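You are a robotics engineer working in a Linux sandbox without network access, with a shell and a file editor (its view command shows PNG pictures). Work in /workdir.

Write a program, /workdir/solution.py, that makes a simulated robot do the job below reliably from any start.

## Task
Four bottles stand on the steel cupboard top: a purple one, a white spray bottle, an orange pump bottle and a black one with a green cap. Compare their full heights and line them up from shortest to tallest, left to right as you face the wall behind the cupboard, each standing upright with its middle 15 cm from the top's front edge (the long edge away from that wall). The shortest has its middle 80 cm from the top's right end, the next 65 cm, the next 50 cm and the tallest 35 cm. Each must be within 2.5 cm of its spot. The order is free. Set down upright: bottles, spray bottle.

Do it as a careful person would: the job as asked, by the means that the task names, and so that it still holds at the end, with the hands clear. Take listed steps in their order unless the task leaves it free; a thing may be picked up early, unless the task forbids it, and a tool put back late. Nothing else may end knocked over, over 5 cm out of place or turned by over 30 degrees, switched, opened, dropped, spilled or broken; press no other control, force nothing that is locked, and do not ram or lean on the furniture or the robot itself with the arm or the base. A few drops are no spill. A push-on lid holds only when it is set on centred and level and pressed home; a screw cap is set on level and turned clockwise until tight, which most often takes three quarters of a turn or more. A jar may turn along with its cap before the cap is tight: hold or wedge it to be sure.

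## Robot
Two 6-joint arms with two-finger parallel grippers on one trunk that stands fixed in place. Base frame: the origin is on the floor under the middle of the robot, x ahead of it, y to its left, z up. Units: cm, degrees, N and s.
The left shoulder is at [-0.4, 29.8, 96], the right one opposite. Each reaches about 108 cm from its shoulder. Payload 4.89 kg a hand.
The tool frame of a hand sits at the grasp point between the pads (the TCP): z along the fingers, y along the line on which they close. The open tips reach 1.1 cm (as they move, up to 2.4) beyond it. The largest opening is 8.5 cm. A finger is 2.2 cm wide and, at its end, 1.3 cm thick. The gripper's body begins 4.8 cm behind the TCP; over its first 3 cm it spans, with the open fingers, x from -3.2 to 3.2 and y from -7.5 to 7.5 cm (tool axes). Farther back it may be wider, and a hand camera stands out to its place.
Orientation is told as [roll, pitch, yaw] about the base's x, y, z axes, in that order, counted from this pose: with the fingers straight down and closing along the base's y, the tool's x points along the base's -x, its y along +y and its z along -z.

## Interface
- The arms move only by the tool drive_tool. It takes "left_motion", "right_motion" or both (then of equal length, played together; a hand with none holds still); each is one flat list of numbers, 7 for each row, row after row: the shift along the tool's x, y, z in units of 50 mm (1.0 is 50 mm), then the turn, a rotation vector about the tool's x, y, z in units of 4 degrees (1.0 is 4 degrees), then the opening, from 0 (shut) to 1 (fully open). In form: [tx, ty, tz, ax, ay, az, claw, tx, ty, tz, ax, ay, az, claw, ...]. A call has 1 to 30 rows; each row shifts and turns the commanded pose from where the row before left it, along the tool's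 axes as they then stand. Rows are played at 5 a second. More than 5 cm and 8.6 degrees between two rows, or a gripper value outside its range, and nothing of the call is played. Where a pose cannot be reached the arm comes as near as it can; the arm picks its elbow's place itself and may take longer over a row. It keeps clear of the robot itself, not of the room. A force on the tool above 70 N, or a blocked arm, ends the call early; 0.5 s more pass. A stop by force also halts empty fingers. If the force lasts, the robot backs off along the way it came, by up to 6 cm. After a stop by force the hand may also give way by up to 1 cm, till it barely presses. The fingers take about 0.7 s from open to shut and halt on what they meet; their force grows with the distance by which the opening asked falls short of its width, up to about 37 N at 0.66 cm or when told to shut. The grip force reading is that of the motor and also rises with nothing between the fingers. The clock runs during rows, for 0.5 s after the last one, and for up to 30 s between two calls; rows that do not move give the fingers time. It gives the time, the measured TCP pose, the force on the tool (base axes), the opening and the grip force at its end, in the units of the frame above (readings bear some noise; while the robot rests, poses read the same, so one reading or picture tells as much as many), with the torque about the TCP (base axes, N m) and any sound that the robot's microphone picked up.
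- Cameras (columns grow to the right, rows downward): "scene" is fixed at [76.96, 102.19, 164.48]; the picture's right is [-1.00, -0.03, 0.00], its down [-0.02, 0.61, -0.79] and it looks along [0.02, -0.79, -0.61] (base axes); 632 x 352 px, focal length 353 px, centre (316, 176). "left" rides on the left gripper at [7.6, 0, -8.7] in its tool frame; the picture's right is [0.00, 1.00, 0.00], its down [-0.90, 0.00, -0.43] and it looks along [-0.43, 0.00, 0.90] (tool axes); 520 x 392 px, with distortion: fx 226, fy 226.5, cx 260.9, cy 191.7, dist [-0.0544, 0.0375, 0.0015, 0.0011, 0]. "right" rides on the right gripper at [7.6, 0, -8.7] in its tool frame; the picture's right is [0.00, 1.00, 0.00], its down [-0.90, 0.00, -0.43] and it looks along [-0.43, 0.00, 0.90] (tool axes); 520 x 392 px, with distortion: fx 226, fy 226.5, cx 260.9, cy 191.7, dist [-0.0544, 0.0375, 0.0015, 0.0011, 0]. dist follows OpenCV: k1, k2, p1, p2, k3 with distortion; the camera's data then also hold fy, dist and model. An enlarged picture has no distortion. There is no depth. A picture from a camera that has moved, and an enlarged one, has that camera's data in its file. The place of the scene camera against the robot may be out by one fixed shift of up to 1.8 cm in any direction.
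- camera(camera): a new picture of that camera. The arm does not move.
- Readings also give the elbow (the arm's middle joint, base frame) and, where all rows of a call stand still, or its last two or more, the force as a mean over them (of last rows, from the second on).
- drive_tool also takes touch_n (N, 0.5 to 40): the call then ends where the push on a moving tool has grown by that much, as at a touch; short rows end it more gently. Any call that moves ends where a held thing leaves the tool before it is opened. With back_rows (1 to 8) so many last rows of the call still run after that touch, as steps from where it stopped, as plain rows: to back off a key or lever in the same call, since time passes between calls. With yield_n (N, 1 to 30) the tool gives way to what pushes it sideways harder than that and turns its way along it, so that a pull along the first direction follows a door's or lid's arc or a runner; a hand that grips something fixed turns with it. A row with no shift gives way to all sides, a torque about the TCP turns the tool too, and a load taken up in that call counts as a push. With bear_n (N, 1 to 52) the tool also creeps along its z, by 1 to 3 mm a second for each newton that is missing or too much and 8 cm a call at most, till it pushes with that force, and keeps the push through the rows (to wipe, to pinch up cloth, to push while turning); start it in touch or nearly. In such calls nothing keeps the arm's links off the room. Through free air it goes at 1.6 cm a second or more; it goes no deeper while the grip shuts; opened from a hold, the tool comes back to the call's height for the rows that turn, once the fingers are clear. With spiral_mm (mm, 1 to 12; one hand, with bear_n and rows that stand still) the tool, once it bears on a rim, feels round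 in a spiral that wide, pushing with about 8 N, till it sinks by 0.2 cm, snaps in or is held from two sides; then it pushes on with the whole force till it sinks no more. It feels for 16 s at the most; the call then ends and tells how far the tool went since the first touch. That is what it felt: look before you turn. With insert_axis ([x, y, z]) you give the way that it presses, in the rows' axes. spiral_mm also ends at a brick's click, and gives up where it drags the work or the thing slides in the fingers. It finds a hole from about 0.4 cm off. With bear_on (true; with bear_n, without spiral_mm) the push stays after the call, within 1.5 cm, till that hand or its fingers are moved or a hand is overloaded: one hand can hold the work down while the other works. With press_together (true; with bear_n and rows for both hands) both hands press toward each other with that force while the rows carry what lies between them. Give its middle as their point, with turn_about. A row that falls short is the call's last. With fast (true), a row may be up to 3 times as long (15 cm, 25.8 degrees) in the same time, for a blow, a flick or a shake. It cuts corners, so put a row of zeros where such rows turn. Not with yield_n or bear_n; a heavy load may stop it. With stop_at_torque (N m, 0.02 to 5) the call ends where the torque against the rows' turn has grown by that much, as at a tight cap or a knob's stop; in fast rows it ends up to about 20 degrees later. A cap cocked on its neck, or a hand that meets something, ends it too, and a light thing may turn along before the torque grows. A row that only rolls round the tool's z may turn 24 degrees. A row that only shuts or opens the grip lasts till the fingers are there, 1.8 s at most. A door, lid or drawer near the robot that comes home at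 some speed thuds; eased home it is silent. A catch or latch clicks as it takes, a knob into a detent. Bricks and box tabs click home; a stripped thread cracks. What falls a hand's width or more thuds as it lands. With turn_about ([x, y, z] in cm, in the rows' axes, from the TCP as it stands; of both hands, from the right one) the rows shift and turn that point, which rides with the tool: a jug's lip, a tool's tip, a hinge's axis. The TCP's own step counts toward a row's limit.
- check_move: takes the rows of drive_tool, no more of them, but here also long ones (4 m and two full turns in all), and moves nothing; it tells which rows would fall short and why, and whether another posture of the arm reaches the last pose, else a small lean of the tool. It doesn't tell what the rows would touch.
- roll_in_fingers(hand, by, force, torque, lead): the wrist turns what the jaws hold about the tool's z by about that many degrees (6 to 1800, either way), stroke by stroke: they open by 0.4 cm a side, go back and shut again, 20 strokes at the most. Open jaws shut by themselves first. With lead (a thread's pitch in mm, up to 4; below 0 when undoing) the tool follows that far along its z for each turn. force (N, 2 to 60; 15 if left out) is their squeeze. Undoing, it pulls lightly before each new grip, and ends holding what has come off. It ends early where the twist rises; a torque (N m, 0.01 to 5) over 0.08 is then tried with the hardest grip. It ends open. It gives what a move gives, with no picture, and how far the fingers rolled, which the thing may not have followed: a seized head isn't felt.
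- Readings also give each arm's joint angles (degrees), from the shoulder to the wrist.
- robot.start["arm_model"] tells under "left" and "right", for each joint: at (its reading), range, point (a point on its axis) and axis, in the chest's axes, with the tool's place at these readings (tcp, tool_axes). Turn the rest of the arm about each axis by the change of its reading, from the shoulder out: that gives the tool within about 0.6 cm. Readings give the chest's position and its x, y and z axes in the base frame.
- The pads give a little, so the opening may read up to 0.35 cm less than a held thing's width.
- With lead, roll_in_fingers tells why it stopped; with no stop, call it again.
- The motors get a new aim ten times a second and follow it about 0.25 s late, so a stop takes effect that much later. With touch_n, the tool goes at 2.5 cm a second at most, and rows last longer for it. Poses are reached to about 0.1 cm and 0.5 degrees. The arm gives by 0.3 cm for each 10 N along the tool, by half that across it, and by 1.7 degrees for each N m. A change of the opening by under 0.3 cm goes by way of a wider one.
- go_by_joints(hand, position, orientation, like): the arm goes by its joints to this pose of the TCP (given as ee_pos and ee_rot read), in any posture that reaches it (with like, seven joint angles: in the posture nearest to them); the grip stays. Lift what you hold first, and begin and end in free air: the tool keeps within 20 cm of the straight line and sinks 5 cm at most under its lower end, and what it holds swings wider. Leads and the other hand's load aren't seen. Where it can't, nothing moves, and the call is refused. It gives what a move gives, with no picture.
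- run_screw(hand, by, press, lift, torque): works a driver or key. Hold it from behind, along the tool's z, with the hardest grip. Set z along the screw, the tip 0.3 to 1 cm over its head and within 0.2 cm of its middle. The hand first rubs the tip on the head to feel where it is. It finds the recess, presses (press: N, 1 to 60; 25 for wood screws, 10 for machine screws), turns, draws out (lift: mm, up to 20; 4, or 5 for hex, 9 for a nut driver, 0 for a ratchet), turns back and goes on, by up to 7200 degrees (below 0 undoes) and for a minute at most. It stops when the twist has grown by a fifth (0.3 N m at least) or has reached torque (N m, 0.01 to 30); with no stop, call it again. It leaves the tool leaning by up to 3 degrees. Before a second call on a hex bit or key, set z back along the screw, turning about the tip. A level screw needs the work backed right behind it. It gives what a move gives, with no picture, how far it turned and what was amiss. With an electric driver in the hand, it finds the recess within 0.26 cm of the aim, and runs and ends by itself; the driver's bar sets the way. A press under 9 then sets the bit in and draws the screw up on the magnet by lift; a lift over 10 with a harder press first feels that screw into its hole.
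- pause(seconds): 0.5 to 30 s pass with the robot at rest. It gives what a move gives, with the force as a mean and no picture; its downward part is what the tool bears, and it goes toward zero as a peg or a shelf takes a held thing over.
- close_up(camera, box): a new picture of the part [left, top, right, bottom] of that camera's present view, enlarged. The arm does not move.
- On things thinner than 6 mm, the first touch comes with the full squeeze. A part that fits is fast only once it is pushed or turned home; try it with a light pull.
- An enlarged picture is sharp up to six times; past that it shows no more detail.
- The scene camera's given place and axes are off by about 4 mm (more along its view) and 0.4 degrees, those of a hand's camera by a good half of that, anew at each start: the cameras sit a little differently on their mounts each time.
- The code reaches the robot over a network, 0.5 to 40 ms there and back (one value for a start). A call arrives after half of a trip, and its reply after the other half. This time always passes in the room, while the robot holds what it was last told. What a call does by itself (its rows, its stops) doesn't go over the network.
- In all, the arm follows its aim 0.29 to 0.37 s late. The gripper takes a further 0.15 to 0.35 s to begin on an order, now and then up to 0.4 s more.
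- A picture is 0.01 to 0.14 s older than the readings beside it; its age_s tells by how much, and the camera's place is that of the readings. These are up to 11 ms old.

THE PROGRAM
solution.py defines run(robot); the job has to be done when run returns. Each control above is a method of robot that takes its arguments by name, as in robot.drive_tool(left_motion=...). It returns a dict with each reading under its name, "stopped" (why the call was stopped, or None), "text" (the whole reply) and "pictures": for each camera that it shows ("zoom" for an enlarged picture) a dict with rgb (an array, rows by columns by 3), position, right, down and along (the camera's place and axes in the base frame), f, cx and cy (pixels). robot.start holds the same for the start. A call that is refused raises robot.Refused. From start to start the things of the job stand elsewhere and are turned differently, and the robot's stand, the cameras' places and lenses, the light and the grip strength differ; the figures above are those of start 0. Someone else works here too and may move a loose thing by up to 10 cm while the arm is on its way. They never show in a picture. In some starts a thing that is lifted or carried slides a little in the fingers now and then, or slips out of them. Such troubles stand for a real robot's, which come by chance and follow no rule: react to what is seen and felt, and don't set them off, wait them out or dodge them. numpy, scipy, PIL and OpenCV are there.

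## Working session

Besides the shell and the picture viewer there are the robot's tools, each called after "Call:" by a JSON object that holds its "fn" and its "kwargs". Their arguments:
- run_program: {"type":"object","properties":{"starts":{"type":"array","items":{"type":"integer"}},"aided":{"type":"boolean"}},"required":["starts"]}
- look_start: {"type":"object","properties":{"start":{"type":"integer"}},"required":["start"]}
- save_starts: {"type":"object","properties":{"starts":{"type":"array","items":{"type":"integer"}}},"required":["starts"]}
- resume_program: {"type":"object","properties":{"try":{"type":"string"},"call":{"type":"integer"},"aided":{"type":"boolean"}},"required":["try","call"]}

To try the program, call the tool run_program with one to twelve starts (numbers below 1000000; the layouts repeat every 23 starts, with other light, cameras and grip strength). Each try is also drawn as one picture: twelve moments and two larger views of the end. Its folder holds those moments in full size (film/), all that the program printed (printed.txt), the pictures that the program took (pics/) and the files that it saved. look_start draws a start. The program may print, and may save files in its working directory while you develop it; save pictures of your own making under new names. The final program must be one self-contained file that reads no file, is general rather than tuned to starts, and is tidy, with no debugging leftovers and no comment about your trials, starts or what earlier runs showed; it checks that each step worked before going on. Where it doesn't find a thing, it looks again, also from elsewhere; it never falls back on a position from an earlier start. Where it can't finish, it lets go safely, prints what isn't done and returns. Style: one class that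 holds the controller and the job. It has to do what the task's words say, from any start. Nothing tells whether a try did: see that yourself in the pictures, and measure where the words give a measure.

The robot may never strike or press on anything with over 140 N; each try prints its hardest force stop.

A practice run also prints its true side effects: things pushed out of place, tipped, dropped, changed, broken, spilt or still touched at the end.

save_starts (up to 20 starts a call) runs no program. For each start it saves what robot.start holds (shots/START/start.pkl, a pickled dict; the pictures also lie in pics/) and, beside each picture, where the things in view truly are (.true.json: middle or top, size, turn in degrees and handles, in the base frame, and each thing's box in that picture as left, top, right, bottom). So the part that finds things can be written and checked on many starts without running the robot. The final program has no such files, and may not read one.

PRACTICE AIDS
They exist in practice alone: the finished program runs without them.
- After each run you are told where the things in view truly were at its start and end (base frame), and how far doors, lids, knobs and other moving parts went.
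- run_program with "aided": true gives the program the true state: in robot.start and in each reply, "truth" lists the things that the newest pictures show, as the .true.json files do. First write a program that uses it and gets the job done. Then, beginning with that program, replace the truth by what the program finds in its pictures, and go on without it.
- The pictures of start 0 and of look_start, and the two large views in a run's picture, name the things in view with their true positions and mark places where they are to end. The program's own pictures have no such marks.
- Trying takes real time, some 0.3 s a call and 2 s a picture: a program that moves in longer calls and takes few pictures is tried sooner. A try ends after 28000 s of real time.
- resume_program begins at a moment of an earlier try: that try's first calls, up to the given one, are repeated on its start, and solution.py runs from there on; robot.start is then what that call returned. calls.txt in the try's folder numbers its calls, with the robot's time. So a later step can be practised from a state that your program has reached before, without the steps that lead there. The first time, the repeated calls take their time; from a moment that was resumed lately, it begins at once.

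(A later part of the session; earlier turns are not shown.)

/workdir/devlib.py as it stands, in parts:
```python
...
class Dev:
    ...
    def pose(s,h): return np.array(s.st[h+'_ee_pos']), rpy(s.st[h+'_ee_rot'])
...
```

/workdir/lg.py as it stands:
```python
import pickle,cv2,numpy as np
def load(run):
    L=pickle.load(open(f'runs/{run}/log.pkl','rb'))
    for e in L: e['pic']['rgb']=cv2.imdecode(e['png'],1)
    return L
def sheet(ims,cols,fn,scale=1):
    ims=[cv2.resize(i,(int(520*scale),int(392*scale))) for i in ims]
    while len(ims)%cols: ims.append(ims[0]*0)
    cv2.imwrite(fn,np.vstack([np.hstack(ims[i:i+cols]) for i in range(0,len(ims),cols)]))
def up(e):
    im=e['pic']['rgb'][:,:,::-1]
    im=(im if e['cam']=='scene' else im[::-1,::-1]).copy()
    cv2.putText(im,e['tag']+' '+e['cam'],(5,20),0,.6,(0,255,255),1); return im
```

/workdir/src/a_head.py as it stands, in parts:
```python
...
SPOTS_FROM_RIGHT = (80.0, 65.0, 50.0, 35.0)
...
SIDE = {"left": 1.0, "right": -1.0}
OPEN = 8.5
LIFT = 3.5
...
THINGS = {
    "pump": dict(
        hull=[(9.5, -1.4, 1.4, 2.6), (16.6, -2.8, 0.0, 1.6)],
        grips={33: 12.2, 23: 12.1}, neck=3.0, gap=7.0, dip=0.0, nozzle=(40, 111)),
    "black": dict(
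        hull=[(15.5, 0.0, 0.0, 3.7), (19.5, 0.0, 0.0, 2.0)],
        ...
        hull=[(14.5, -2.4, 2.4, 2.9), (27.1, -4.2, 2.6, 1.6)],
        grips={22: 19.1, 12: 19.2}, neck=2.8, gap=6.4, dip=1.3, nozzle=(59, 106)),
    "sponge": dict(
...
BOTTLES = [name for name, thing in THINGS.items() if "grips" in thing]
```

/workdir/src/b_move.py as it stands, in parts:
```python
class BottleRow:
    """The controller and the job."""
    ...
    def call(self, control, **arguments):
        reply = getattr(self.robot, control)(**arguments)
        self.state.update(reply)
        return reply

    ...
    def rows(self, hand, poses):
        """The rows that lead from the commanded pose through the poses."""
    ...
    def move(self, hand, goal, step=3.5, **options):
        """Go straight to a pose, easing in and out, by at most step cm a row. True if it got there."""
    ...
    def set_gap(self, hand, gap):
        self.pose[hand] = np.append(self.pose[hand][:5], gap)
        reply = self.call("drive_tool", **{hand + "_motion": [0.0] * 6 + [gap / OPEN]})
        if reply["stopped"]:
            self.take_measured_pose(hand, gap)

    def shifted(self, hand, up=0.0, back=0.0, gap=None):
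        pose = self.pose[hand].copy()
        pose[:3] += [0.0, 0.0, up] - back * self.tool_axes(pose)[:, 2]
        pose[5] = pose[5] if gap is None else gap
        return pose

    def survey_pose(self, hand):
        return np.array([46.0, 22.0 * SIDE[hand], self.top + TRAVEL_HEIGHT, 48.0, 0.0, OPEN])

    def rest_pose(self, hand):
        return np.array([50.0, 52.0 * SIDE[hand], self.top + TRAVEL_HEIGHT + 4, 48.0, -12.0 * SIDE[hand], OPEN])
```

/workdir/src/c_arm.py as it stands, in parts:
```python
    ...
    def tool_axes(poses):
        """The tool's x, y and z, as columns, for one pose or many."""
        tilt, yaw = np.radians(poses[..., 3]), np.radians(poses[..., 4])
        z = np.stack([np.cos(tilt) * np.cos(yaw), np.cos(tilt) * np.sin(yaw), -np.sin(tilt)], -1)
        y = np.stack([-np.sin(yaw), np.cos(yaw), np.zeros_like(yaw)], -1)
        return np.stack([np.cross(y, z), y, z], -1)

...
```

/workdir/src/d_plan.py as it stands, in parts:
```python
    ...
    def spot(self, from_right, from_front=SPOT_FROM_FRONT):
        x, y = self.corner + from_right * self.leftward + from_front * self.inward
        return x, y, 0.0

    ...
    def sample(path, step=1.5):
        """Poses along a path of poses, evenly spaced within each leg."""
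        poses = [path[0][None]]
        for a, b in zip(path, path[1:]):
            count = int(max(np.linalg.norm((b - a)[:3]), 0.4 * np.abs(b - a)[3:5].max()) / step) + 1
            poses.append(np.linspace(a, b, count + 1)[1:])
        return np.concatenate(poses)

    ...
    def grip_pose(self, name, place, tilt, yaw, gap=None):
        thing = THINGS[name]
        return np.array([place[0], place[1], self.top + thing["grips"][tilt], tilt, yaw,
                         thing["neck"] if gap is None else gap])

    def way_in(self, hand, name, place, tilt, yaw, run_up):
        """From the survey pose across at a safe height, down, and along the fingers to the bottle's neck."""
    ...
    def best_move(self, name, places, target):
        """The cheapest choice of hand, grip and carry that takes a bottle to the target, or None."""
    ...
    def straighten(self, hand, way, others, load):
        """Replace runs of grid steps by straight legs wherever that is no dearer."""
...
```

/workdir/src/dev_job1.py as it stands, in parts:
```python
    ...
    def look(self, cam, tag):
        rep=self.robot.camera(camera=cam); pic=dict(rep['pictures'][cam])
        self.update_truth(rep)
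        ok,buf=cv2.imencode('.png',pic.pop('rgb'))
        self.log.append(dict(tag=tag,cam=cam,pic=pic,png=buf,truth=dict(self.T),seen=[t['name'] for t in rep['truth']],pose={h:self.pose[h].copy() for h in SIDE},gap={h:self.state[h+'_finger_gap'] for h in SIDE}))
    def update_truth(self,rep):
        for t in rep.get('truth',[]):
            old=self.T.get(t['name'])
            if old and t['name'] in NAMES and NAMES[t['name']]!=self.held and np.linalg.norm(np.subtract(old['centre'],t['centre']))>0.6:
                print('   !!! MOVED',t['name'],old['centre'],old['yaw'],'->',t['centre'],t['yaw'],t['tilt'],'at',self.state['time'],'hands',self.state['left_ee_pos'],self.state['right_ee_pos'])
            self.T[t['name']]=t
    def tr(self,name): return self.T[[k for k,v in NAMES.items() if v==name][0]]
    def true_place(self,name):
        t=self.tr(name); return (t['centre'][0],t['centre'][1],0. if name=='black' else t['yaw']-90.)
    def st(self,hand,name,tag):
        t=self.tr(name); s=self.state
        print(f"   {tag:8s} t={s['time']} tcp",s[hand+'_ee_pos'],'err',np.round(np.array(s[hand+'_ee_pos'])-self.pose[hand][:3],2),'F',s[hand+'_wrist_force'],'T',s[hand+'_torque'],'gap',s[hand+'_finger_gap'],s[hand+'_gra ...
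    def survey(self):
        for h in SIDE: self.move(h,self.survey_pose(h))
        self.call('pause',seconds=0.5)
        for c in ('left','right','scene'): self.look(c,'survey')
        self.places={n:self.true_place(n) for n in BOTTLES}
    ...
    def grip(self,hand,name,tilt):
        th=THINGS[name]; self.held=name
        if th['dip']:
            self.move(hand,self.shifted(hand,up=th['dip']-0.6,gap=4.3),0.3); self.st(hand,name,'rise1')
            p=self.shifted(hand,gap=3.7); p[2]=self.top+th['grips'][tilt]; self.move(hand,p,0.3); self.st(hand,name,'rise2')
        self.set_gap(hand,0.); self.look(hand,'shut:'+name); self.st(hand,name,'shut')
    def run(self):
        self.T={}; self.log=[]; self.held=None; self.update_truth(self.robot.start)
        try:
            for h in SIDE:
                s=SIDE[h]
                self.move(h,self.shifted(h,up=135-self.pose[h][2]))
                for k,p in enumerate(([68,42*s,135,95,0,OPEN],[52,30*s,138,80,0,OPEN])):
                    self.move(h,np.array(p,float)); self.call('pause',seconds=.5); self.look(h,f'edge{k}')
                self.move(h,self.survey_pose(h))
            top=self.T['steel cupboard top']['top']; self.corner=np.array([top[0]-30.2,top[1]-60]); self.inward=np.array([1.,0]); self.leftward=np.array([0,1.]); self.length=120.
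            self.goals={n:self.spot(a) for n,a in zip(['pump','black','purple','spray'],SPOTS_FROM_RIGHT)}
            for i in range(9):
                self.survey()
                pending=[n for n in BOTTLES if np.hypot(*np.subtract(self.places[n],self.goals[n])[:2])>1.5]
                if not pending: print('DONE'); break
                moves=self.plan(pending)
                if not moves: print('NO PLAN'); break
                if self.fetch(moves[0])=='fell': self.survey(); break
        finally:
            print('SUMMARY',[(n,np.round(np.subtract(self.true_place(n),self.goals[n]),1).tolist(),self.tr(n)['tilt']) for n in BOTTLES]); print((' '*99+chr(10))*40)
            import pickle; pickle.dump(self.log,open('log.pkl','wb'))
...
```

View /workdir/runs/008_start10/film.png

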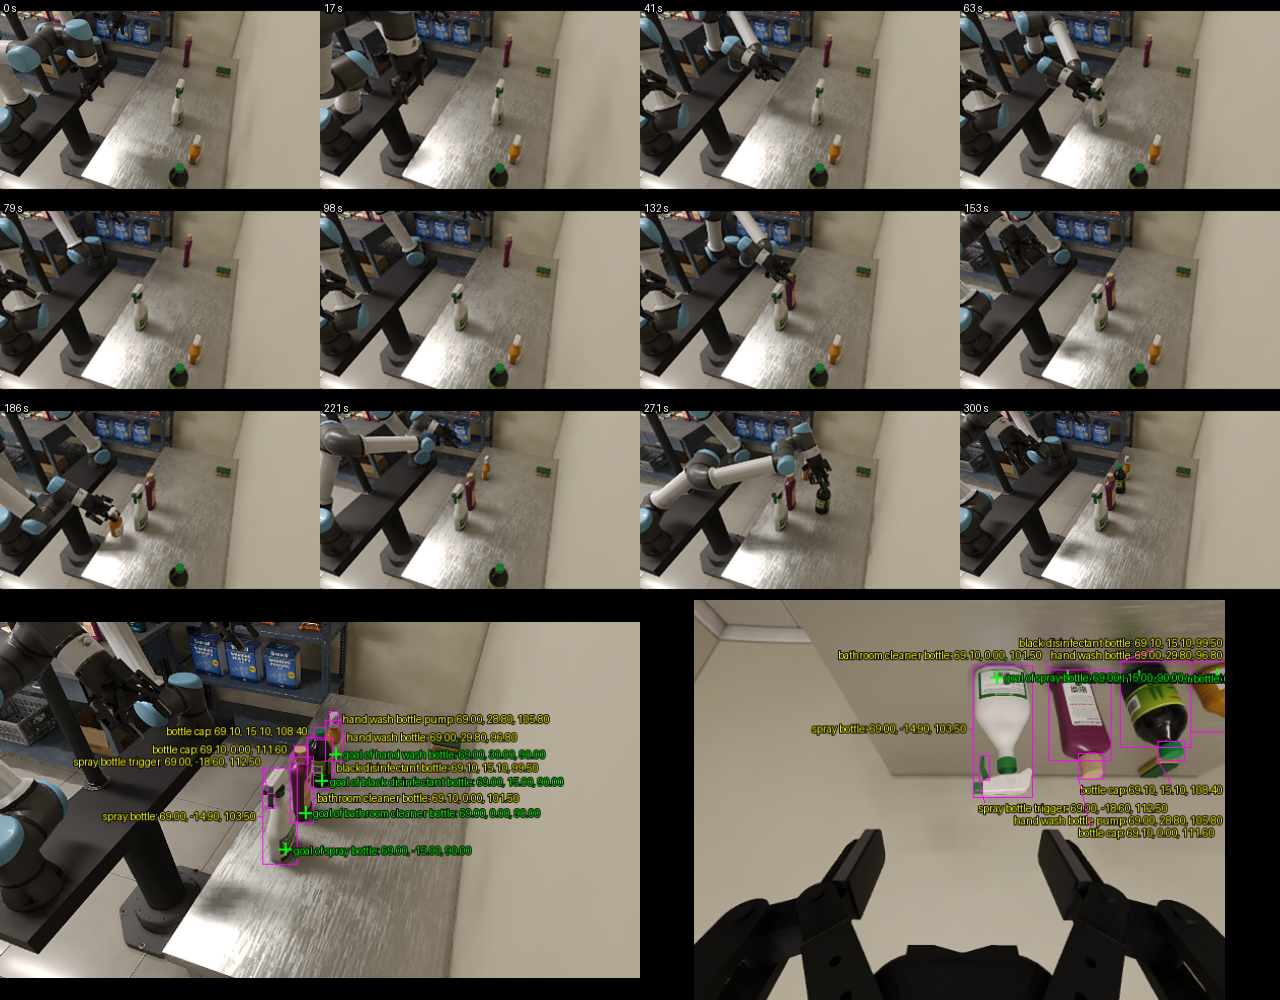

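```bash
cd /workdir; python3 -c "
import lg,numpy as np
for r in ['008_start10','008_start9','008_start0']:
  L=lg.load(r)
  print(r)
  for e in L:
    if e['tag'] in ('survey','rest','edge0') and e['cam']!='scene': print(' ',e['tag'],e['cam'],np.round(e['pose'][e['cam']],1), np.round(e['pic']['position'],1))
" | head -50; cat runs/008_start10/calls.txt | awk '{print}' | tr '\n' ';' | cut -c1-4500
```

```text
008_start10
  edge0 left [ 66.6  40.6 134.8  94.6  -0.2   8.5] [ 59.8  40.5 144.1]
  edge0 right [ 6.660e+01 -4.060e+01  1.349e+02  9.430e+01  1.000e-01  8.500e+00] [ 59.6 -40.5 144.2]
  survey left [ 46.   22.  130.   48.    0.    8.5] [ 34.8  21.6 131.4]
  survey right [ 46.  -22.  130.   48.    0.    8.5] [ 34.6 -21.8 131.5]
  rest right [ 50.  -52.  134.   48.   12.    8.5] [ 38.9 -54.  135.4]
  survey left [ 46.   22.  130.   48.    0.    8.5] [ 34.5  21.9 131.4]
  survey right [ 46.  -22.  130.   48.    0.    8.5] [ 34.5 -21.8 131.1]
  rest right [ 50.  -52.  134.   48.   12.    8.5] [ 38.9 -54.3 135.5]
  survey left [ 46.   22.  130.   48.    0.    8.5] [ 34.7  22.  131.6]
  survey right [ 46.  -22.  130.   48.    0.    8.5] [ 34.6 -21.8 131.6]
  rest left [ 50.   52.  134.   48.  -12.    8.5] [ 38.8  54.3 135.6]
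  survey left [ 47.5  34.4 132.3  48.5  -3.7   8.5] [ 36.2  34.9 133.5]
  survey right [ 49.5 -23.8 129.3  46.3   4.2   8.5] [ 38.  -24.5 130.4]
  rest left [ 50.   52.  134.   48.  -12.    8.5] [ 38.8  54.  135.5]
  survey left [ 46.   22.  130.   48.    0.    8.5] [ 34.7  21.8 131.1]
  survey right [ 46.  -22.  130.   48.    0.    8.5] [ 34.5 -22.3 131.5]
008_start9
  edge0 left [ 66.6  40.6 134.9  94.2   0.2   8.5] [ 59.8  40.7 144. ]
  edge0 right [ 66.7 -41.  134.8  94.2   0.2   8.5] [ 59.7 -41.  144.1]
  survey left [ 46.   22.  130.   48.    0.    8.5] [ 34.5  22.2 131.5]
  survey right [ 46.  -22.  130.   48.    0.    8.5] [ 34.6 -22.  131.5]
  rest right [ 50.  -52.  134.   48.   12.    8.5] [ 38.8 -54.3 135.5]
  survey left [ 46.   22.  130.   48.    0.    8.5] [ 34.6  22.1 131.2]
  survey right [ 46.  -22.  130.   48.    0.    8.5] [ 34.4 -21.8 131.6]
  rest left [ 50.   52.  134.   48.  -12.    8.5] [ 38.7  54.2 135.5]
  survey left [ 46.   22.  130.   48.    0.    8.5] [ 34.5  21.9 131.3]
  survey right [ 46.  -22.  130.   48.    0.    8.5] [ 34.6 -22.  131.5]
  rest left [ 50.   52.  134.   48.  -12.    8.5] [ 38.6  54.3 135.4]
  survey left [ 46.8  29.9 130.8  47.6  -3.7   8.5] [ 35.4  30.1 132.4]
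  survey right [ 46.  -22.  130.   48.    0.    8.5] [ 34.5 -21.6 131.5]
  rest right [ 50.  -52.  134.   48.   12.    8.5] [ 38.8 -54.4 135.4]
  survey left [ 46.   22.  130.   48.    0.    8.5] [ 34.6  22.1 131.4]
  survey right [ 46.  -22.  130.   48.    0.    8.5] [ 34.4 -22.2 131.2]
  rest left [ 50.   52.  134.   48.  -12.    8.5] [ 38.7  54.2 135.3]
  survey left [ 46.   22.  130.   48.    0.    8.5] [ 34.6  21.7 131.5]
  survey right [ 46.  -22.  130.   48.    0.    8.5] [ 34.8 -22.  131.4]
008_start0
  edge0 left [ 66.6  40.9 134.8  94.5  -0.2   8.5] [ 59.8  41.  144. ]
  edge0 right [ 6.670e+01 -4.030e+01  1.347e+02  9.430e+01  1.000e-01  8.500e+00] [ 59.8 -40.3 144. ]
  survey left [ 46.   22.  130.   48.    0.    8.5] [ 34.8  22.1 131.3]
  survey right [ 46.  -22.  130.   48.    0.    8.5] [ 34.5 -21.9 131.8]
  rest right [ 50.  -52.  134.   48.   12.    8.5] [ 38.9 -54.4 135.6]
  survey left [ 46.   22.  130.   48.    0.    8.5] [ 34.6  22.2 131.4]
  survey right [ 46.  -22.  130.   48.    0.    8.5] [ 34.6 -22.1 131.4]
  rest left [ 50.   52.  134.   48.  -12.    8.5] [ 38.8  54.4 135.4]
  survey left [ 46.   22.  130.   48.    0.    8.5] [ 34.6  22.  131.4]
  survey right [ 46.  -22.  130.   48.    0.    8.5] [ 34.5 -21.9 131.4]
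  rest right [ 50.  -52.  134.   48.   12.    8.5] [ 38.6 -54.4 135.5]
  survey left [ 46.   22.  130.   48.    0.    8.5] [ 34.5  21.9 131.3]
1 1.9 s drive_tool;2 4.8 s drive_tool;3 5.8 s pause;4 5.8 s camera;5 8.1 s drive_tool;6 9.1 s pause;7 9.1 s camera;8 11.2 s drive_tool;9 13.2 s drive_tool;10 15.6 s drive_tool;11 16.6 s pause;12 16.6 s camera;13 18.8 s drive_tool;14 19.9 s pause;15 19.9 s camera;16 21.9 s drive_tool;17 22.9 s pause;18 23.0 s camera;19 23.0 s camera;20 23.1 s camera;21 35.8 s drive_tool;22 39.0 s drive_tool;23 39.0 s camera;24 41.1 s drive_tool;25 41.1 s camera;26 41.1 s camera;27 43.4 s drive_tool;28 43.4 s camera;29 45.7 s drive_tool;30 45.7 s camera;31 47.4 s drive_tool;32 50.0 s drive_tool;33 51.2 s drive_tool;34 51.2 s camera;35 53.3 s drive_tool;36 53.3 s camera;37 53.3 s camera;38 58.0 s drive_tool;39 58.0 s camera;40 62.7 s drive_tool;41 62.7 s camera;42 65.8 s drive_tool;43 65.8 s camera;44 67.1 s drive_tool;45 68.5 s drive_tool;46 70.3 s drive_tool;47 70.3 s camera;48 73.5 s drive_tool;49 73.6 s camera;50 75.4 s drive_tool;51 78.6 s drive_tool;52 81.5 s drive_tool;53 82.5 s pause;54 82.5 s camera;55 82.5 s camera;56 82.6 s camera;57 92.7 s drive_tool;58 96.2 s drive_tool;59 96.2 s camera;60 97.8 s drive_tool;61 97.9 s camera;62 97.9 s camera;63 100.2 s drive_tool;64 100.2 s camera;65 102.4 s drive_tool;66 102.4 s camera;67 103.9 s drive_tool;68 103.9 s camera;69 106.0 s drive_tool;70 106.0 s camera;71 106.0 s camera;72 111.8 s drive_tool;73 111.8 s camera;74 117.5 s drive_tool;75 117.5 s camera;76 123.3 s drive_tool;77 123.3 s camera;78 129.1 s drive_tool;79 129.1 s camera;80 132.1 s drive_tool;81 132.1 s camera;82 133.6 s drive_tool;83 133.6 s camera;84 136.9 s drive_tool;85 136.9 s camera;86 138.4 s drive_tool;87 140.8 s drive_tool;88 143.6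 s drive_tool;89 144.6 s pause;90 144.7 s camera;91 144.7 s camera;92 144.7 s camera;93 152.8 s drive_tool;94 156.6 s drive_tool;95 156.7 s camera;96 158.9 s drive_tool;97 158.9 s camera;98 159.0 s camera;99 161.2 s drive_tool;100 161.2 s camera;101 163.5 s drive_tool;102 163.5 s camera;103 165.0 s drive_tool;104 165.0 s camera;105 167.4 s drive_tool;106 167.4 s camera;107 167.5 s camera;108 173.7 s drive_tool;109 173.7 s camera;110 180.0 s drive_tool;111 180.0 s camera;112 186.1 s drive_tool;113 186.1 s camera;114 191.4 s drive_tool;115 191.4 s camera;116 196.6 s drive_tool;117 196.6 s camera;118 201.9 s drive_tool;119 201.9 s camera;120 207.2 s drive_tool;121 207.2 s camera;122 213.2 s drive_tool;123 213.2 s camera;124 216.3 s drive_tool;125 216.3 s camera;126 217.8 s drive_tool;127 217.8 s camera;128 221.3 s drive_tool;129 221.3 s camera;130 223.5 s drive_tool;131 225.7 s drive_tool;132 229.7 s drive_tool;133 230.8 s pause;134 230.8 s camera;135 230.8 s camera;136 230.9 s camera;137 236.1 s drive_tool;138 239.5 s drive_tool;139 239.6 s camera;140 240.8 s drive_tool;141 240.8 s camera;142 240.9 s camera;143 243.1 s drive_tool;144 243.2 s camera;145 245.4 s drive_tool;146 245.4 s camera;147 247.1 s drive_tool;148 247.1 s camera;149 249.5 s drive_tool;150 249.5 s camera;151 249.6 s camera;152 253.3 s drive_tool;153 253.3 s camera;154 257.1 s drive_tool;155 257.1 s camera;156 262.0 s drive_tool;157 262.0 s camera;158 266.9 s drive_tool;159 266.9 s camera;160 271.3 s drive_tool;161 271.3 s camera;162 275.0 s drive_tool;163 275.1 s camera;164 278.8 s drive_tool;165 278.8 s camera;166 283.6 s drive_tool;167 283.6 s camera;168 286.6 s drive_tool;169 286.7 s camera;170 288.3 s drive_tool;171 288.3 s camera;172 291.6 s drive_tool;173 291.6 s camera;174 292.9 s drive_tool;175 295.7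 s drive_tool;176 299.1 s drive_tool;177 300.1 s pause;178 300.2 s camera;179 300.2 s camera;180 300.3 s camera;
```

```bash
cd /workdir; cat plantest.py; grep -A3 'SLID black 3.6' runs/008_start0/printed.txt | cut -c1-200;  grep -B2 'SLID black 3.6' runs/008_start0/printed.txt | cut -c1-200; python3 -c "
import json,glob
t=json.load(open(glob.glob('shots/2/pics/*scene.true.json')[0]))
for x in (t if isinstance(t,list) else t['things']): print(x)
" | cut -c1-300
```

```text
import pickle, json, sys, time, numpy as np
src=open('src/a_head.py').read()+"\nclass P:\n"+open('src/c_arm.py').read()+open('src/d_plan.py').read()+'''
    def survey_pose(self, hand): return np.array([46.,22*SIDE[hand],self.top+40,48,0,OPEN])
'''
exec(src)
NAMES={'hand wash bottle':'pump','black disinfectant bottle':'black','bathroom cleaner bottle':'purple','spray bottle':'spray'}
class Rb: pass
def make(s):
    p=P(); p.robot=Rb(); p.robot.start=pickle.load(open(f'shots/{s}/start.pkl','rb'))
    p.links={h:p.read_links(h) for h in SIDE}
    T={t['name']:t for t in json.load(open(f'shots/{s}/pics/000_scene.true.json'))['things']}
    top=T['steel cupboard top']['top']; p.top=90.; p.corner=np.array([top[0]-30.2,top[1]-60]); p.inward=np.array([1.,0]); p.leftward=np.array([0,1.]); p.length=120.
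    p.places={NAMES[n]:(t['centre'][0],t['centre'][1],0.) for n,t in T.items() if n in NAMES}
    p.goals={n:p.spot(a) for n,a in zip(['pump','black','purple','spray'],SPOTS_FROM_RIGHT)}; p.barred=set()
    return p
def report(p,tag):
    t=time.time(); moves=p.plan(BOTTLES); t=time.time()-t
    places=dict(p.places); out=[]; worst=9
    for m in moves:
        n=m['name']; others={k:v for k,v in places.items() if k!=n}; load=(n,places[n][2]-m['yaw'])
        path=p.straighten(m['hand'],m['carry'],others,load)
        c1=p.clearance(m['hand'],p.sample(p.way_in(m['hand'],n,places[n],m['tilt'],m['yaw'],m['run_up'])),others).min()
        c2=p.clearance(m['hand'],p.sample(path),others,load).min()
        c3=p.clearance(m['hand'],p.sample(p.way_in(m['hand'],n,m['target'],m['tilt'],path[-1][4],m['run_out'])),others).min()
        L=sum(np.linalg.norm((b-a)[:2]) for a,b in zip(path,path[1:]))
        worst=min(worst,c1,c2,c3)
        out.append(f"{n[:3]}{'' if m['target']==p.goals[n] else '*'} {m['hand'][0]} t{m['tilt']} y{m['yaw']:.0f}>{path[-1][4]:.0f} r{m['run_up']:.0f} L{L:.0f} c{min(c1,c2,c3):.1f}")
        places[n]=m['target']
    ok=all(places[n]==p.goals[n] for n in BOTTLES)
    print(tag,'OK' if ok else 'FAIL',f'{t:.1f}s w{worst:.1f} |',' | '.join(out), '' if ok and worst>1 else {k:tuple(np.round(v,1).tolist()) for k,v in p.places.items()},flush=True)
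if __name__=='__main__':
    p=make(20); print(p.links['left'])
    for h,pose,el in (('right',[91.98,-14.91,109.89,40.4,25.2,3],[32.0,-39.17,129.58]),('left',[37.91,45.1,132.22,45.1,-15.1,7],[0.21,12.14,125.86])):
        c,r,s=p.arm_balls(h,np.array([pose])); print(c[0][r==6.5],el,s)
    for s in range(23): report(make(s),s)
   !!! SLID black 3.6 tilt 0 stopped in row 15 (right hand): the force on the tool changed by as much as was asked; the commanded pose now lies on the row's line, as far along as the tool got
   slid     t=247.7 tcp [86.89, -44.3, 112.34] err [-0.01 -0.07 -0.08] F [0.6, -0.5, 0.3] T [-0.02, 0.02, 0.01] gap 0.0 29.2 | rel [ 0.  -0.2] foot 90.0 hang 22.3 tilt 0 yaw 109.0 
   opened   t=250.9 tcp [86.89, -44.3, 112.33] err [-0.01 -0.07 -0.09] F [0.3, -0.6, 0.1] T [-0.03, 0.02, -0.01] gap 4.04 0.0 | rel [ 0.  -0.2] foot 90.0 hang 22.3 tilt 0 yaw 109.0 
   lowered  t=256.4 tcp [86.83, -44.56, 108.87] err [-0.07 -0.06 -0.05] F [-0.6, 0.0, -0.2] T [0.0, 0.01, 0.0] gap 6.03 0.0 | rel [0.1 0.1] foot 90.0 hang 18.9 tilt 0 yaw 109.0 
   carry    t=243.0 tcp [86.93, -49.45, 112.38] err [ 0.03 -0.05 -0.04] F [-0.4, -0.6, -5.0] T [-0.05, -0.01, 0.01] gap 3.05 36.9 | rel [ 0.1 -0. ] foot 93.3 hang 19.1 tilt 0 yaw 140.0 
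   carry    t=246.6 tcp [86.88, -44.23, 112.52] err [-0.02  0.    0.1 ] F [0.0, -0.1, 0.8] T [-0.02, 0.02, -0.01] gap 3.19 0.2 | rel [ 0.  -0.3] foot 90.0 hang 22.5 tilt 0 yaw 109.0 stopped in row 15 
   !!! SLID black 3.6 tilt 0 stopped in row 15 (right hand): the force on the tool changed by as much as was asked; the commanded pose now lies on the row's line, as far along as the tool got
{'name': 'hand wash bottle', 'centre': [101.6, -19.6, 96.8], 'size': [7.8, 5.0, 13.7], 'yaw': 90.0, 'tilt': 0, 'foot_top_z': [90.0, 103.7], 'box': [233, 102, 247, 134]}
{'name': 'steel cupboard top', 'top': [84.2, 5.0, 90.0], 'size': [119.0, 57.6], 'yaw': -90.0}
{'name': 'black disinfectant bottle', 'centre': [81.5, -15.6, 99.5], 'size': [7.4, 7.4, 19.1], 'yaw': 72.0, 'tilt': 0, 'foot_top_z': [90.0, 109.1], 'box': [277, 93, 295, 131]}
{'name': 'bathroom cleaner bottle', 'centre': [85.0, 36.8, 101.5], 'size': [7.8, 4.5, 23.0], 'yaw': 90.0, 'tilt': 0, 'foot_top_z': [90.0, 113.0], 'box': [301, 165, 319, 222]}
{'name': 'spray bottle', 'centre': [89.0, 8.4, 103.5], 'size': [11.1, 5.8, 27.0], 'yaw': 90.0, 'tilt': 0, 'foot_top_z': [90.0, 117.0], 'box': [270, 95, 289, 171]}
{'name': 'bottle cap', 'centre': [81.5, -15.6, 108.4], 'size': [3.1, 3.1, 2.0], 'yaw': 72.0, 'tilt': 0, 'foot_top_z': [107.4, 109.4], 'box': [280, 86, 288, 94]}
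{'name': 'bottle cap', 'centre': [85.0, 36.8, 111.6], 'size': [3.6, 3.6, 3.4], 'yaw': 90.0, 'tilt': 0, 'foot_top_z': [109.9, 113.3], 'box': [303, 156, 316, 172]}
```

```bash
cd /workdir; python3 -c "
import lg
L=lg.load('008_start2')
print([e['tag'] for e in L])
ims=[lg.up(e) for e in L if e['tag'].split(':')[0] in ('in1','in2','in3','shut','slid')]+[lg.up(e) for e in L if e['tag'].startswith('carry')][-2:]
lg.sheet(ims,3,'v/s2.png',0.8)
"
```

```text
['edge0', 'edge1', 'edge0', 'edge1', 'survey', 'survey', 'survey', 'in0:pump', 'in1:pump', 'rest', 'in2:pump', 'in3:pump', 'shut:pump', 'carry:pump', 'carry:pump', 'carry:pump', 'carry:pump', 'carry:pump', 'carry:pump', 'carry:pump', 'carry:pump', 'carry:pump', 'carry:pump', 'slid:pump', 'slid:pump', 'slid:pump', 'regrip:pump', 'survey', 'survey', 'survey']
```

View /workdir/v/s2.png

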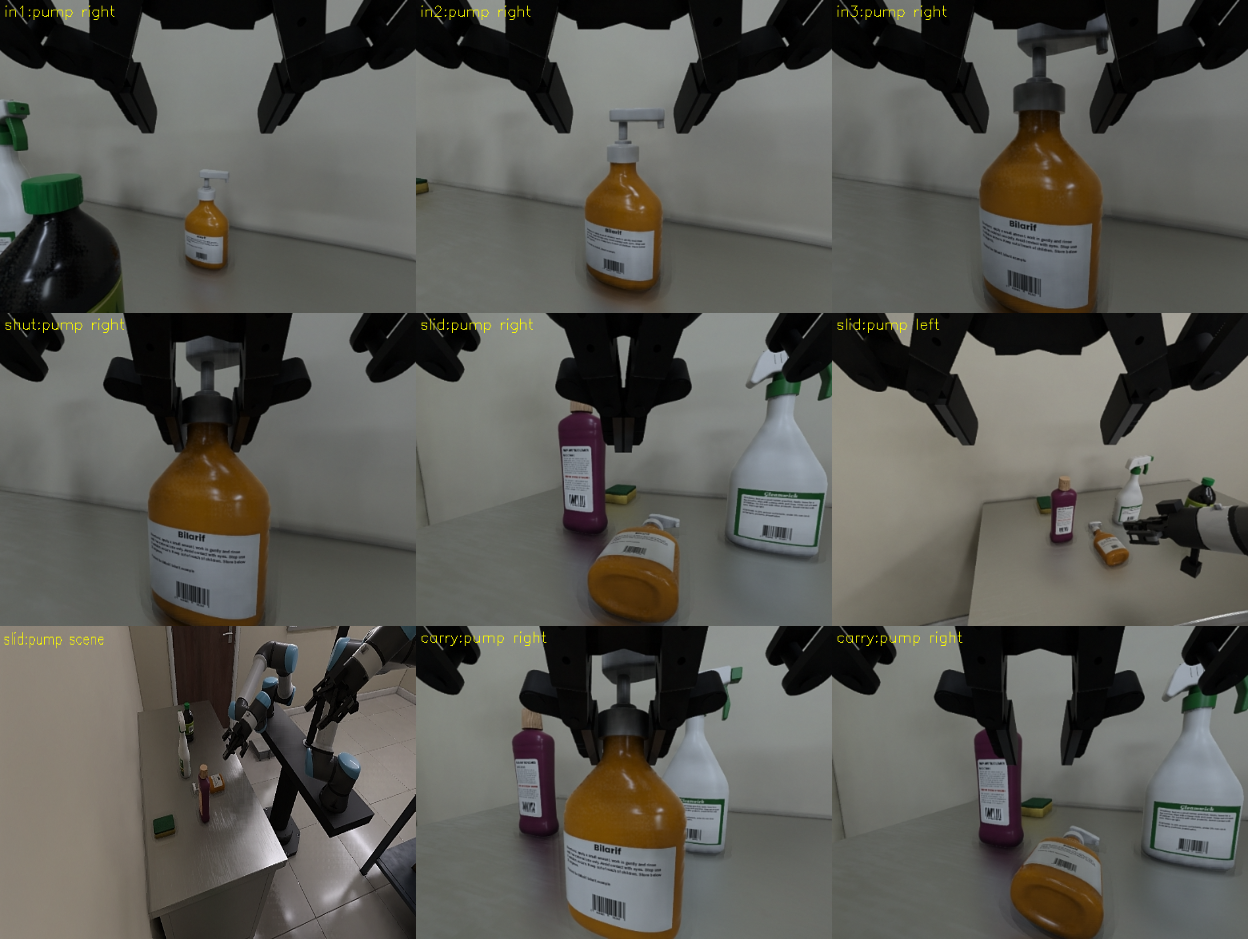

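```bash
cd /workdir; sed -i 's/grips={33: 12.2, 23: 12.1}/grips={6: 12.3}/; s/grips={22: 19.1, 12: 19.2}/grips={0: 19.2}/' src/a_head.py; time python3 plantest.py 2>&1 | cut -c1-250
```

```text
Still running in the background as job /tmp/bash_jobs.1000/b274641ae000 (pid 1830).
```

```bash
cat /tmp/bash_jobs.1000/b274641ae000/stdout /tmp/bash_jobs.1000/b274641ae000/stderr
```

```text
{'shoulder': array([ 6.  , 41.99, 96.  ]), 'upper': np.float64(42.49928180302349), 'fore': np.float64(39.20512054730424), 'wrist': np.float64(9.999207068463031), 'offset': np.float64(13.398507), 'tool': np.float64(24.210044)}
[[ 32.28371  -39.808937 129.33214 ]] [32.0, -39.17, 129.58] [12.28891004]
[[ -0.5808364  12.441161  125.828636 ]] [0.21, 12.14, 125.86] [-11.25837553]
0 FAIL 25.7s w3.7 | bla r t32 y0>0 r22 L57 c8.2 | pur l t45 y10>10 r22 L69 c3.7 {'pump': (89.9, -10.7, 0.0), 'black': (86.9, -49.4, 0.0), 'purple': (97.2, 48.6, 0.0), 'spray': (105.0, -14.3, 0.0)}
1 FAIL 55.9s w2.4 | spr l t0 y-10>-10 r15 L51 c2.4 | pur l t32 y-10>-10 r22 L51 c2.5 | bla r t58 y0>0 r22 L51 c2.7 {'pump': (94.2, -1.9, 0.0), 'black': (87.0, -32.5, 0.0), 'purple': (109.5, 26.1, 0.0), 'spray': (98.5, 21.9, 0.0)}
2 FAIL 43.0s w1.7 | spr l t0 y-10>-10 r22 L37 c2.4 | bla l t32 y-50>-50 r22 L28 c1.7 | pur l t58 y0>0 r22 L47 c3.7 {'pump': (101.6, -19.6, 0.0), 'black': (81.5, -15.6, 0.0), 'purple': (85.0, 36.8, 0.0), 'spray': (89.0, 8.4, 0.0)}
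3 FAIL 40.0s w2.3 | pur l t32 y0>0 r22 L20 c9.9 | bla r t58 y20>20 r22 L53 c2.3 {'pump': (88.3, -20.0, 0.0), 'black': (71.4, -29.0, 0.0), 'purple': (85.8, 0.1, 0.0), 'spray': (103.6, -4.5, 0.0)}
4 FAIL 36.1s w2.1 | bla r t32 y10>10 r22 L56 c3.4 | pur l t45 y0>0 r22 L68 c2.8 | spr l t0 y-20>-20 r15 L87 c2.1 {'pump': (83.9, 0.2, 0.0), 'black': (105.5, -10.4, 0.0), 'purple': (96.8, 32.4, 0.0), 'spray': (104.3, 15.2, 0.0)}
5 OK 4.9s w1.9 | pur l t32 y0>0 r22 L36 c8.4 | pum l t6 y-10>0 r22 L50 c1.9 | spr r t0 y10>10 r22 L14 c2.4 | bla r t58 y-10>-10 r22 L51 c2.4 
6 FAIL 80.1s w1.0 | spr r t0 y0>0 r22 L10 c2.2 | pur l t32 y0>0 r22 L36 c1.0 | bla r t58 y-10>-10 r22 L70 c3.8 {'pump': (74.9, -3.1, 0.0), 'black': (76.0, -45.3, 0.0), 'purple': (77.9, 25.4, 0.0), 'spray': (78.0, -16.4, 0.0)}
7 FAIL 46.2s w2.3 | bla l t32 y0>0 r22 L27 c4.3 | spr* l t0 y-20>-10 r15 L38 c2.4 | spr l t0 y-10>-10 r22 L77 c2.4 | pur l t32 y0>0 r22 L83 c2.3 {'pump': (82.3, 2.5, 0.0), 'black': (73.9, -12.0, 0.0), 'purple': (108.7, 51.0, 0.0), 'spray': (107.9, 18
8 OK 11.2s w1.6 | pum l t6 y0>0 r22 L24 c1.6 | bla r t32 y0>0 r22 L31 c4.9 | pur l t58 y0>0 r22 L71 c4.0 | spr l t0 y-10>-10 r15 L99 c2.1 
9 FAIL 46.7s w1.4 | pur l t32 y0>0 r22 L43 c6.3 | bla r t58 y0>0 r22 L52 c2.1 | spr l t0 y-30>-20 r22 L64 c1.4 {'pump': (97.3, -20.4, 0.0), 'black': (76.9, -28.6, 0.0), 'purple': (70.5, 32.7, 0.0), 'spray': (84.0, 13.0, 0.0)}
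10 FAIL 43.2s w2.4 | spr r t0 y0>0 r22 L20 c2.4 | pur l t32 y0>0 r22 L50 c4.1 | bla r t58 y0>0 r22 L70 c3.0 {'pump': (99.8, -25.2, 0.0), 'black': (96.3, -42.3, 0.0), 'purple': (78.4, 49.1, 0.0), 'spray': (86.2, -5.2, 0.0)}
11 FAIL 45.6s w2.4 | spr r t0 y0>0 r15 L34 c2.4 | pur l t32 y0>0 r22 L42 c4.1 | bla r t58 y-10>-10 r22 L69 c3.4 {'pump': (104.0, -11.4, 0.0), 'black': (79.1, -49.1, 0.0), 'purple': (79.4, 35.3, 0.0), 'spray': (92.8, 3.9, 0.0)}
12 FAIL 49.4s w1.7 | pur l t32 y0>0 r22 L43 c9.9 | spr l t0 y-10>-10 r15 L74 c2.4 | bla r t58 y50>50 r22 L66 c1.7 {'pump': (90.8, -1.6, 0.0), 'black': (73.5, -37.3, 0.0), 'purple': (76.6, 32.0, 0.0), 'spray': (103.1, 16.7, 0.0)}
13 FAIL 37.3s w2.4 | pur l t32 y0>0 r22 L40 c3.0 | spr l t0 y-10>-10 r15 L84 c2.4 | bla r t58 y-20>-20 r22 L53 c2.6 {'pump': (80.8, 10.7, 0.0), 'black': (96.3, -37.4, 0.0), 'purple': (100.8, 10.3, 0.0), 'spray': (103.3, 27.7, 0.0)}
14 FAIL 34.2s w2.4 | pur l t32 y0>0 r22 L33 c8.9 | spr r t0 y10>10 r15 L31 c2.4 | bla r t58 y0>0 r22 L73 c2.9 {'pump': (90.3, -38.5, 0.0), 'black': (71.8, -44.0, 0.0), 'purple': (99.1, 14.5, 0.0), 'spray': (99.2, -8.0, 0.0)}
15 FAIL 30.2s w2.4 | spr* r t0 y0>0 r22 L30 c2.4 | bla r t32 y0>0 r22 L36 c4.6 | spr r t0 y0>0 r15 L23 c4.4 | pur l t45 y0>0 r22 L49 c3.3 {'pump': (91.1, -24.4, 0.0), 'black': (101.5, -7.9, 0.0), 'purple': (105.0, 35.2, 0.0), 'spray': (83.4, -9.0, 0.
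16 FAIL 31.3s w2.0 | spr l t0 y0>0 r22 L61 c2.0 | bla l t32 y-30>-30 r22 L28 c2.6 | pur l t45 y0>0 r22 L58 c2.8 {'pump': (81.8, -22.0, 0.0), 'black': (98.8, -8.2, 0.0), 'purple': (103.0, 36.2, 0.0), 'spray': (96.1, 30.0, 0.0)}
17 FAIL 54.6s w2.4 | bla* r t32 y0>0 r22 L14 c3.5 | spr l t0 y-10>-10 r22 L25 c4.9 | pur l t32 y0>0 r15 L54 c4.1 | bla r t32 y0>0 r22 L60 c2.4 {'pump': (91.9, -3.5, 0.0), 'black': (70.3, -34.5, 0.0), 'purple': (66.6, 44.1, 0.0), 'spray': (60.7, -1.9,
18 FAIL 43.9s w1.8 | spr l t0 y0>0 r22 L43 c2.4 | pur l t32 y0>0 r22 L40 c4.1 | bla r t32 y10>10 r22 L54 c1.8 {'pump': (99.0, 4.1, 0.0), 'black': (69.5, -28.4, 0.0), 'purple': (100.0, 25.2, 0.0), 'spray': (78.9, 27.2, 0.0)}
19 OK 34.3s w1.9 | pur l t32 y0>0 r22 L57 c3.6 | spr* l t0 y0>0 r22 L43 c2.4 | pum l t6 y-10>-10 r22 L53 c1.9 | bla r t58 y10>10 r22 L65 c2.6 | spr l t0 y0>0 r15 L79 c2.4 
20 FAIL 63.2s w1.8 | spr l t0 y-10>-10 r22 L52 c2.4 | pur l t32 y0>0 r22 L53 c1.8 | bla l t32 y-50>-50 r22 L33 c3.3 {'pump': (75.7, -8.0, 0.0), 'black': (92.0, -14.9, 0.0), 'purple': (95.3, 31.3, 0.0), 'spray': (85.1, 18.0, 0.0)}
21 OK 43.0s w1.3 | pur l t32 y0>0 r22 L54 c3.9 | pum l t6 y0>0 r22 L10 c1.6 | bla r t58 y0>0 r22 L49 c3.1 | spr* l t0 y-30>-10 r15 L31 c1.3 | spr l t0 y-10>-10 r22 L84 c2.4 
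22 FAIL 31.7s w3.1 | bla r t32 y0>0 r22 L40 c10.8 | pur l t58 y0>0 r22 L48 c3.1 {'pump': (99.1, 11.3, 0.0), 'black': (94.2, -24.1, 0.0), 'purple': (75.8, 37.5, 0.0), 'spray': (107.1, 15.7, 0.0)}

real	15m40.782s
user	15m31.070s
sys	0m1.579s
```

```bash
cd /workdir; sed -i 's/grips={6: 12.3}/grips={33: 12.2, 23: 12.1}/; s/grips={0: 19.2}/grips={22: 19.1, 12: 19.2}/' src/a_head.py
cat > src/exp_drop.py <<'EOF'
    def drops(self,name,variant,n=3):
        THINGS[name].update(variant); th=THINGS[name]; self.cache={}
        self.places={k:self.true_place(k) for k in BOTTLES}
        if any(self.tr(k)['tilt']>20 for k in BOTTLES): return
        m=self.best_move(name,self.places,self.goals[name])
        print('VARIANT',name,variant, m and (m['hand'],m['tilt'],m['yaw']))
        if not m: return
        hand,tilt,yaw=m['hand'],m['tilt'],m['yaw']; other='left' if hand=='right' else 'right'
        self.move(other,self.rest_pose(other))
        place=self.places[name]; others={k:v for k,v in self.places.items() if k!=name}
        way=self.way_in(hand,name,place,tilt,yaw,m['run_up'])
        for p,step in ((way[1],3.5),(way[2],3.),(way[3],1.5)): self.move(hand,p,step)
        self.look(hand,'in'); self.st(hand,name,'in')
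        self.grip(hand,name,tilt)
        path=self.straighten(hand,m['carry'],others,(name,place[2]-yaw))
        legs=list(self.sample(path,9.))[1:]; done=0
        for q in legs:
            if self.pose[hand][2]<q[2]+2: self.move(hand,self.shifted(hand,up=q[2]+LIFT-self.pose[hand][2]),0.8)
            q=q.copy(); q[2]+=LIFT; q[5]=0
            if done>=n:
                self.move(hand,q,1.); continue
            w=self.state[hand+'_finger_gap']+0.17
            poses=np.linspace(self.pose[hand],q,19)[1:]; poses[:,5]=0; poses[11:,5]=w
            self.call('drive_tool',**self.rows(hand,poses)); self.pose[hand],self.aim[hand]=poses[-1],(poses[-1,:3],self.tool_axes(poses[-1]))
            self.look(hand,'drop:'+name); self.st(hand,name,'DROP'); done+=1
            self.set_gap(hand,0.); self.call('pause',seconds=.5); self.look(hand,'caught:'+name); self.st(hand,name,'caught')
            if self.tr(name)['tilt']>30: print('   !!! FELL'); self.set_gap(hand,OPEN); self.move(hand,self.shifted(hand,up=20)); break
            if self.tr(name)['foot_top_z'][0]>90.2: self.move(hand,self.shifted(hand,up=90-self.tr(name)['foot_top_z'][0]),0.4)
            self.set_gap(hand,min(OPEN,th['neck']+1.0));  self.call('pause',seconds=.8); self.look(hand,'regrip:'+name); self.st(hand,name,'opened')
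            if self.tr(name)['tilt']>30: print('   !!! FELL2'); self.set_gap(hand,OPEN); self.move(hand,self.shifted(hand,up=20)); break
            h=self.pose[hand].copy(); h[2]=q[2]-LIFT; self.move(hand,h,0.5); self.call('pause',seconds=.5); self.look(hand,'low:'+name); self.st(hand,name,'lowered')
            g=self.grip_pose(name,self.true_place(name),tilt,self.pose[hand][4],self.pose[hand][5])
            self.move(hand,g,0.5); self.set_gap(hand,0.); self.look(hand,'shut:'+name); self.st(hand,name,'reshut')
        else:
            self.move(hand,self.shifted(hand,up=self.top+th['grips'][tilt]-self.pose[hand][2]),0.4)
            if th['dip']:
                self.set_gap(hand,3.8); self.move(hand,self.shifted(hand,up=-0.5,gap=4.2),0.3); self.move(hand,self.shifted(hand,up=0.5-th['dip'],gap=th['gap']),0.3)
            else: self.set_gap(hand,th['gap'])
            out=self.way_in(hand,name,m['target'],tilt,path[-1][4],m['run_out'])
            self.move(hand,out[2],2.); self.look(hand,'out:'+name); self.st(hand,name,'out'); self.move(hand,out[1])
        self.move(hand,self.survey_pose(hand)); self.survey()
    def run(self):
        self.T={}; self.log=[]; self.held=None; self.update_truth(self.robot.start)
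        try:
            for h in SIDE:
                self.move(h,self.shifted(h,up=135-self.pose[h][2])); self.move(h,self.survey_pose(h))
            self.survey()
            top=self.T['steel cupboard top']['top']; self.corner=np.array([top[0]-30.2,top[1]-60]); self.inward=np.array([1.,0]); self.leftward=np.array([0,1.]); self.length=120.
            self.goals={n:self.spot(a) for n,a in zip(['pump','black','purple','spray'],SPOTS_FROM_RIGHT)}
            for name,variant in VARIANTS: self.drops(name,variant)
        finally:
            print((' '*99+chr(10))*40)
            import pickle; pickle.dump(self.log,open('log.pkl','wb'))
NAMES={'hand wash bottle':'pump','black disinfectant bottle':'black','bathroom cleaner bottle':'purple','spray bottle':'spray'}
def run(robot): BottleRow(robot).run()
EOF
python3 - <<'EOF'
s=open('/workdir/src/dev_job1.py').read()
open('/workdir/src/dev_common.py','w').write(s[:s.index('    def run(self):')])
EOF
mk(){ cat src/a_head.py src/b_move.py src/c_arm.py src/d_plan.py src/dev_common.py src/exp_drop.py > solution.py; echo "VARIANTS=$1" >> solution.py; }
mk "[('spray',dict(grips={22:19.1})),('pump',dict(grips={33:12.2}))]"; python3 -c "import solution"
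```

```text
(no output)
```

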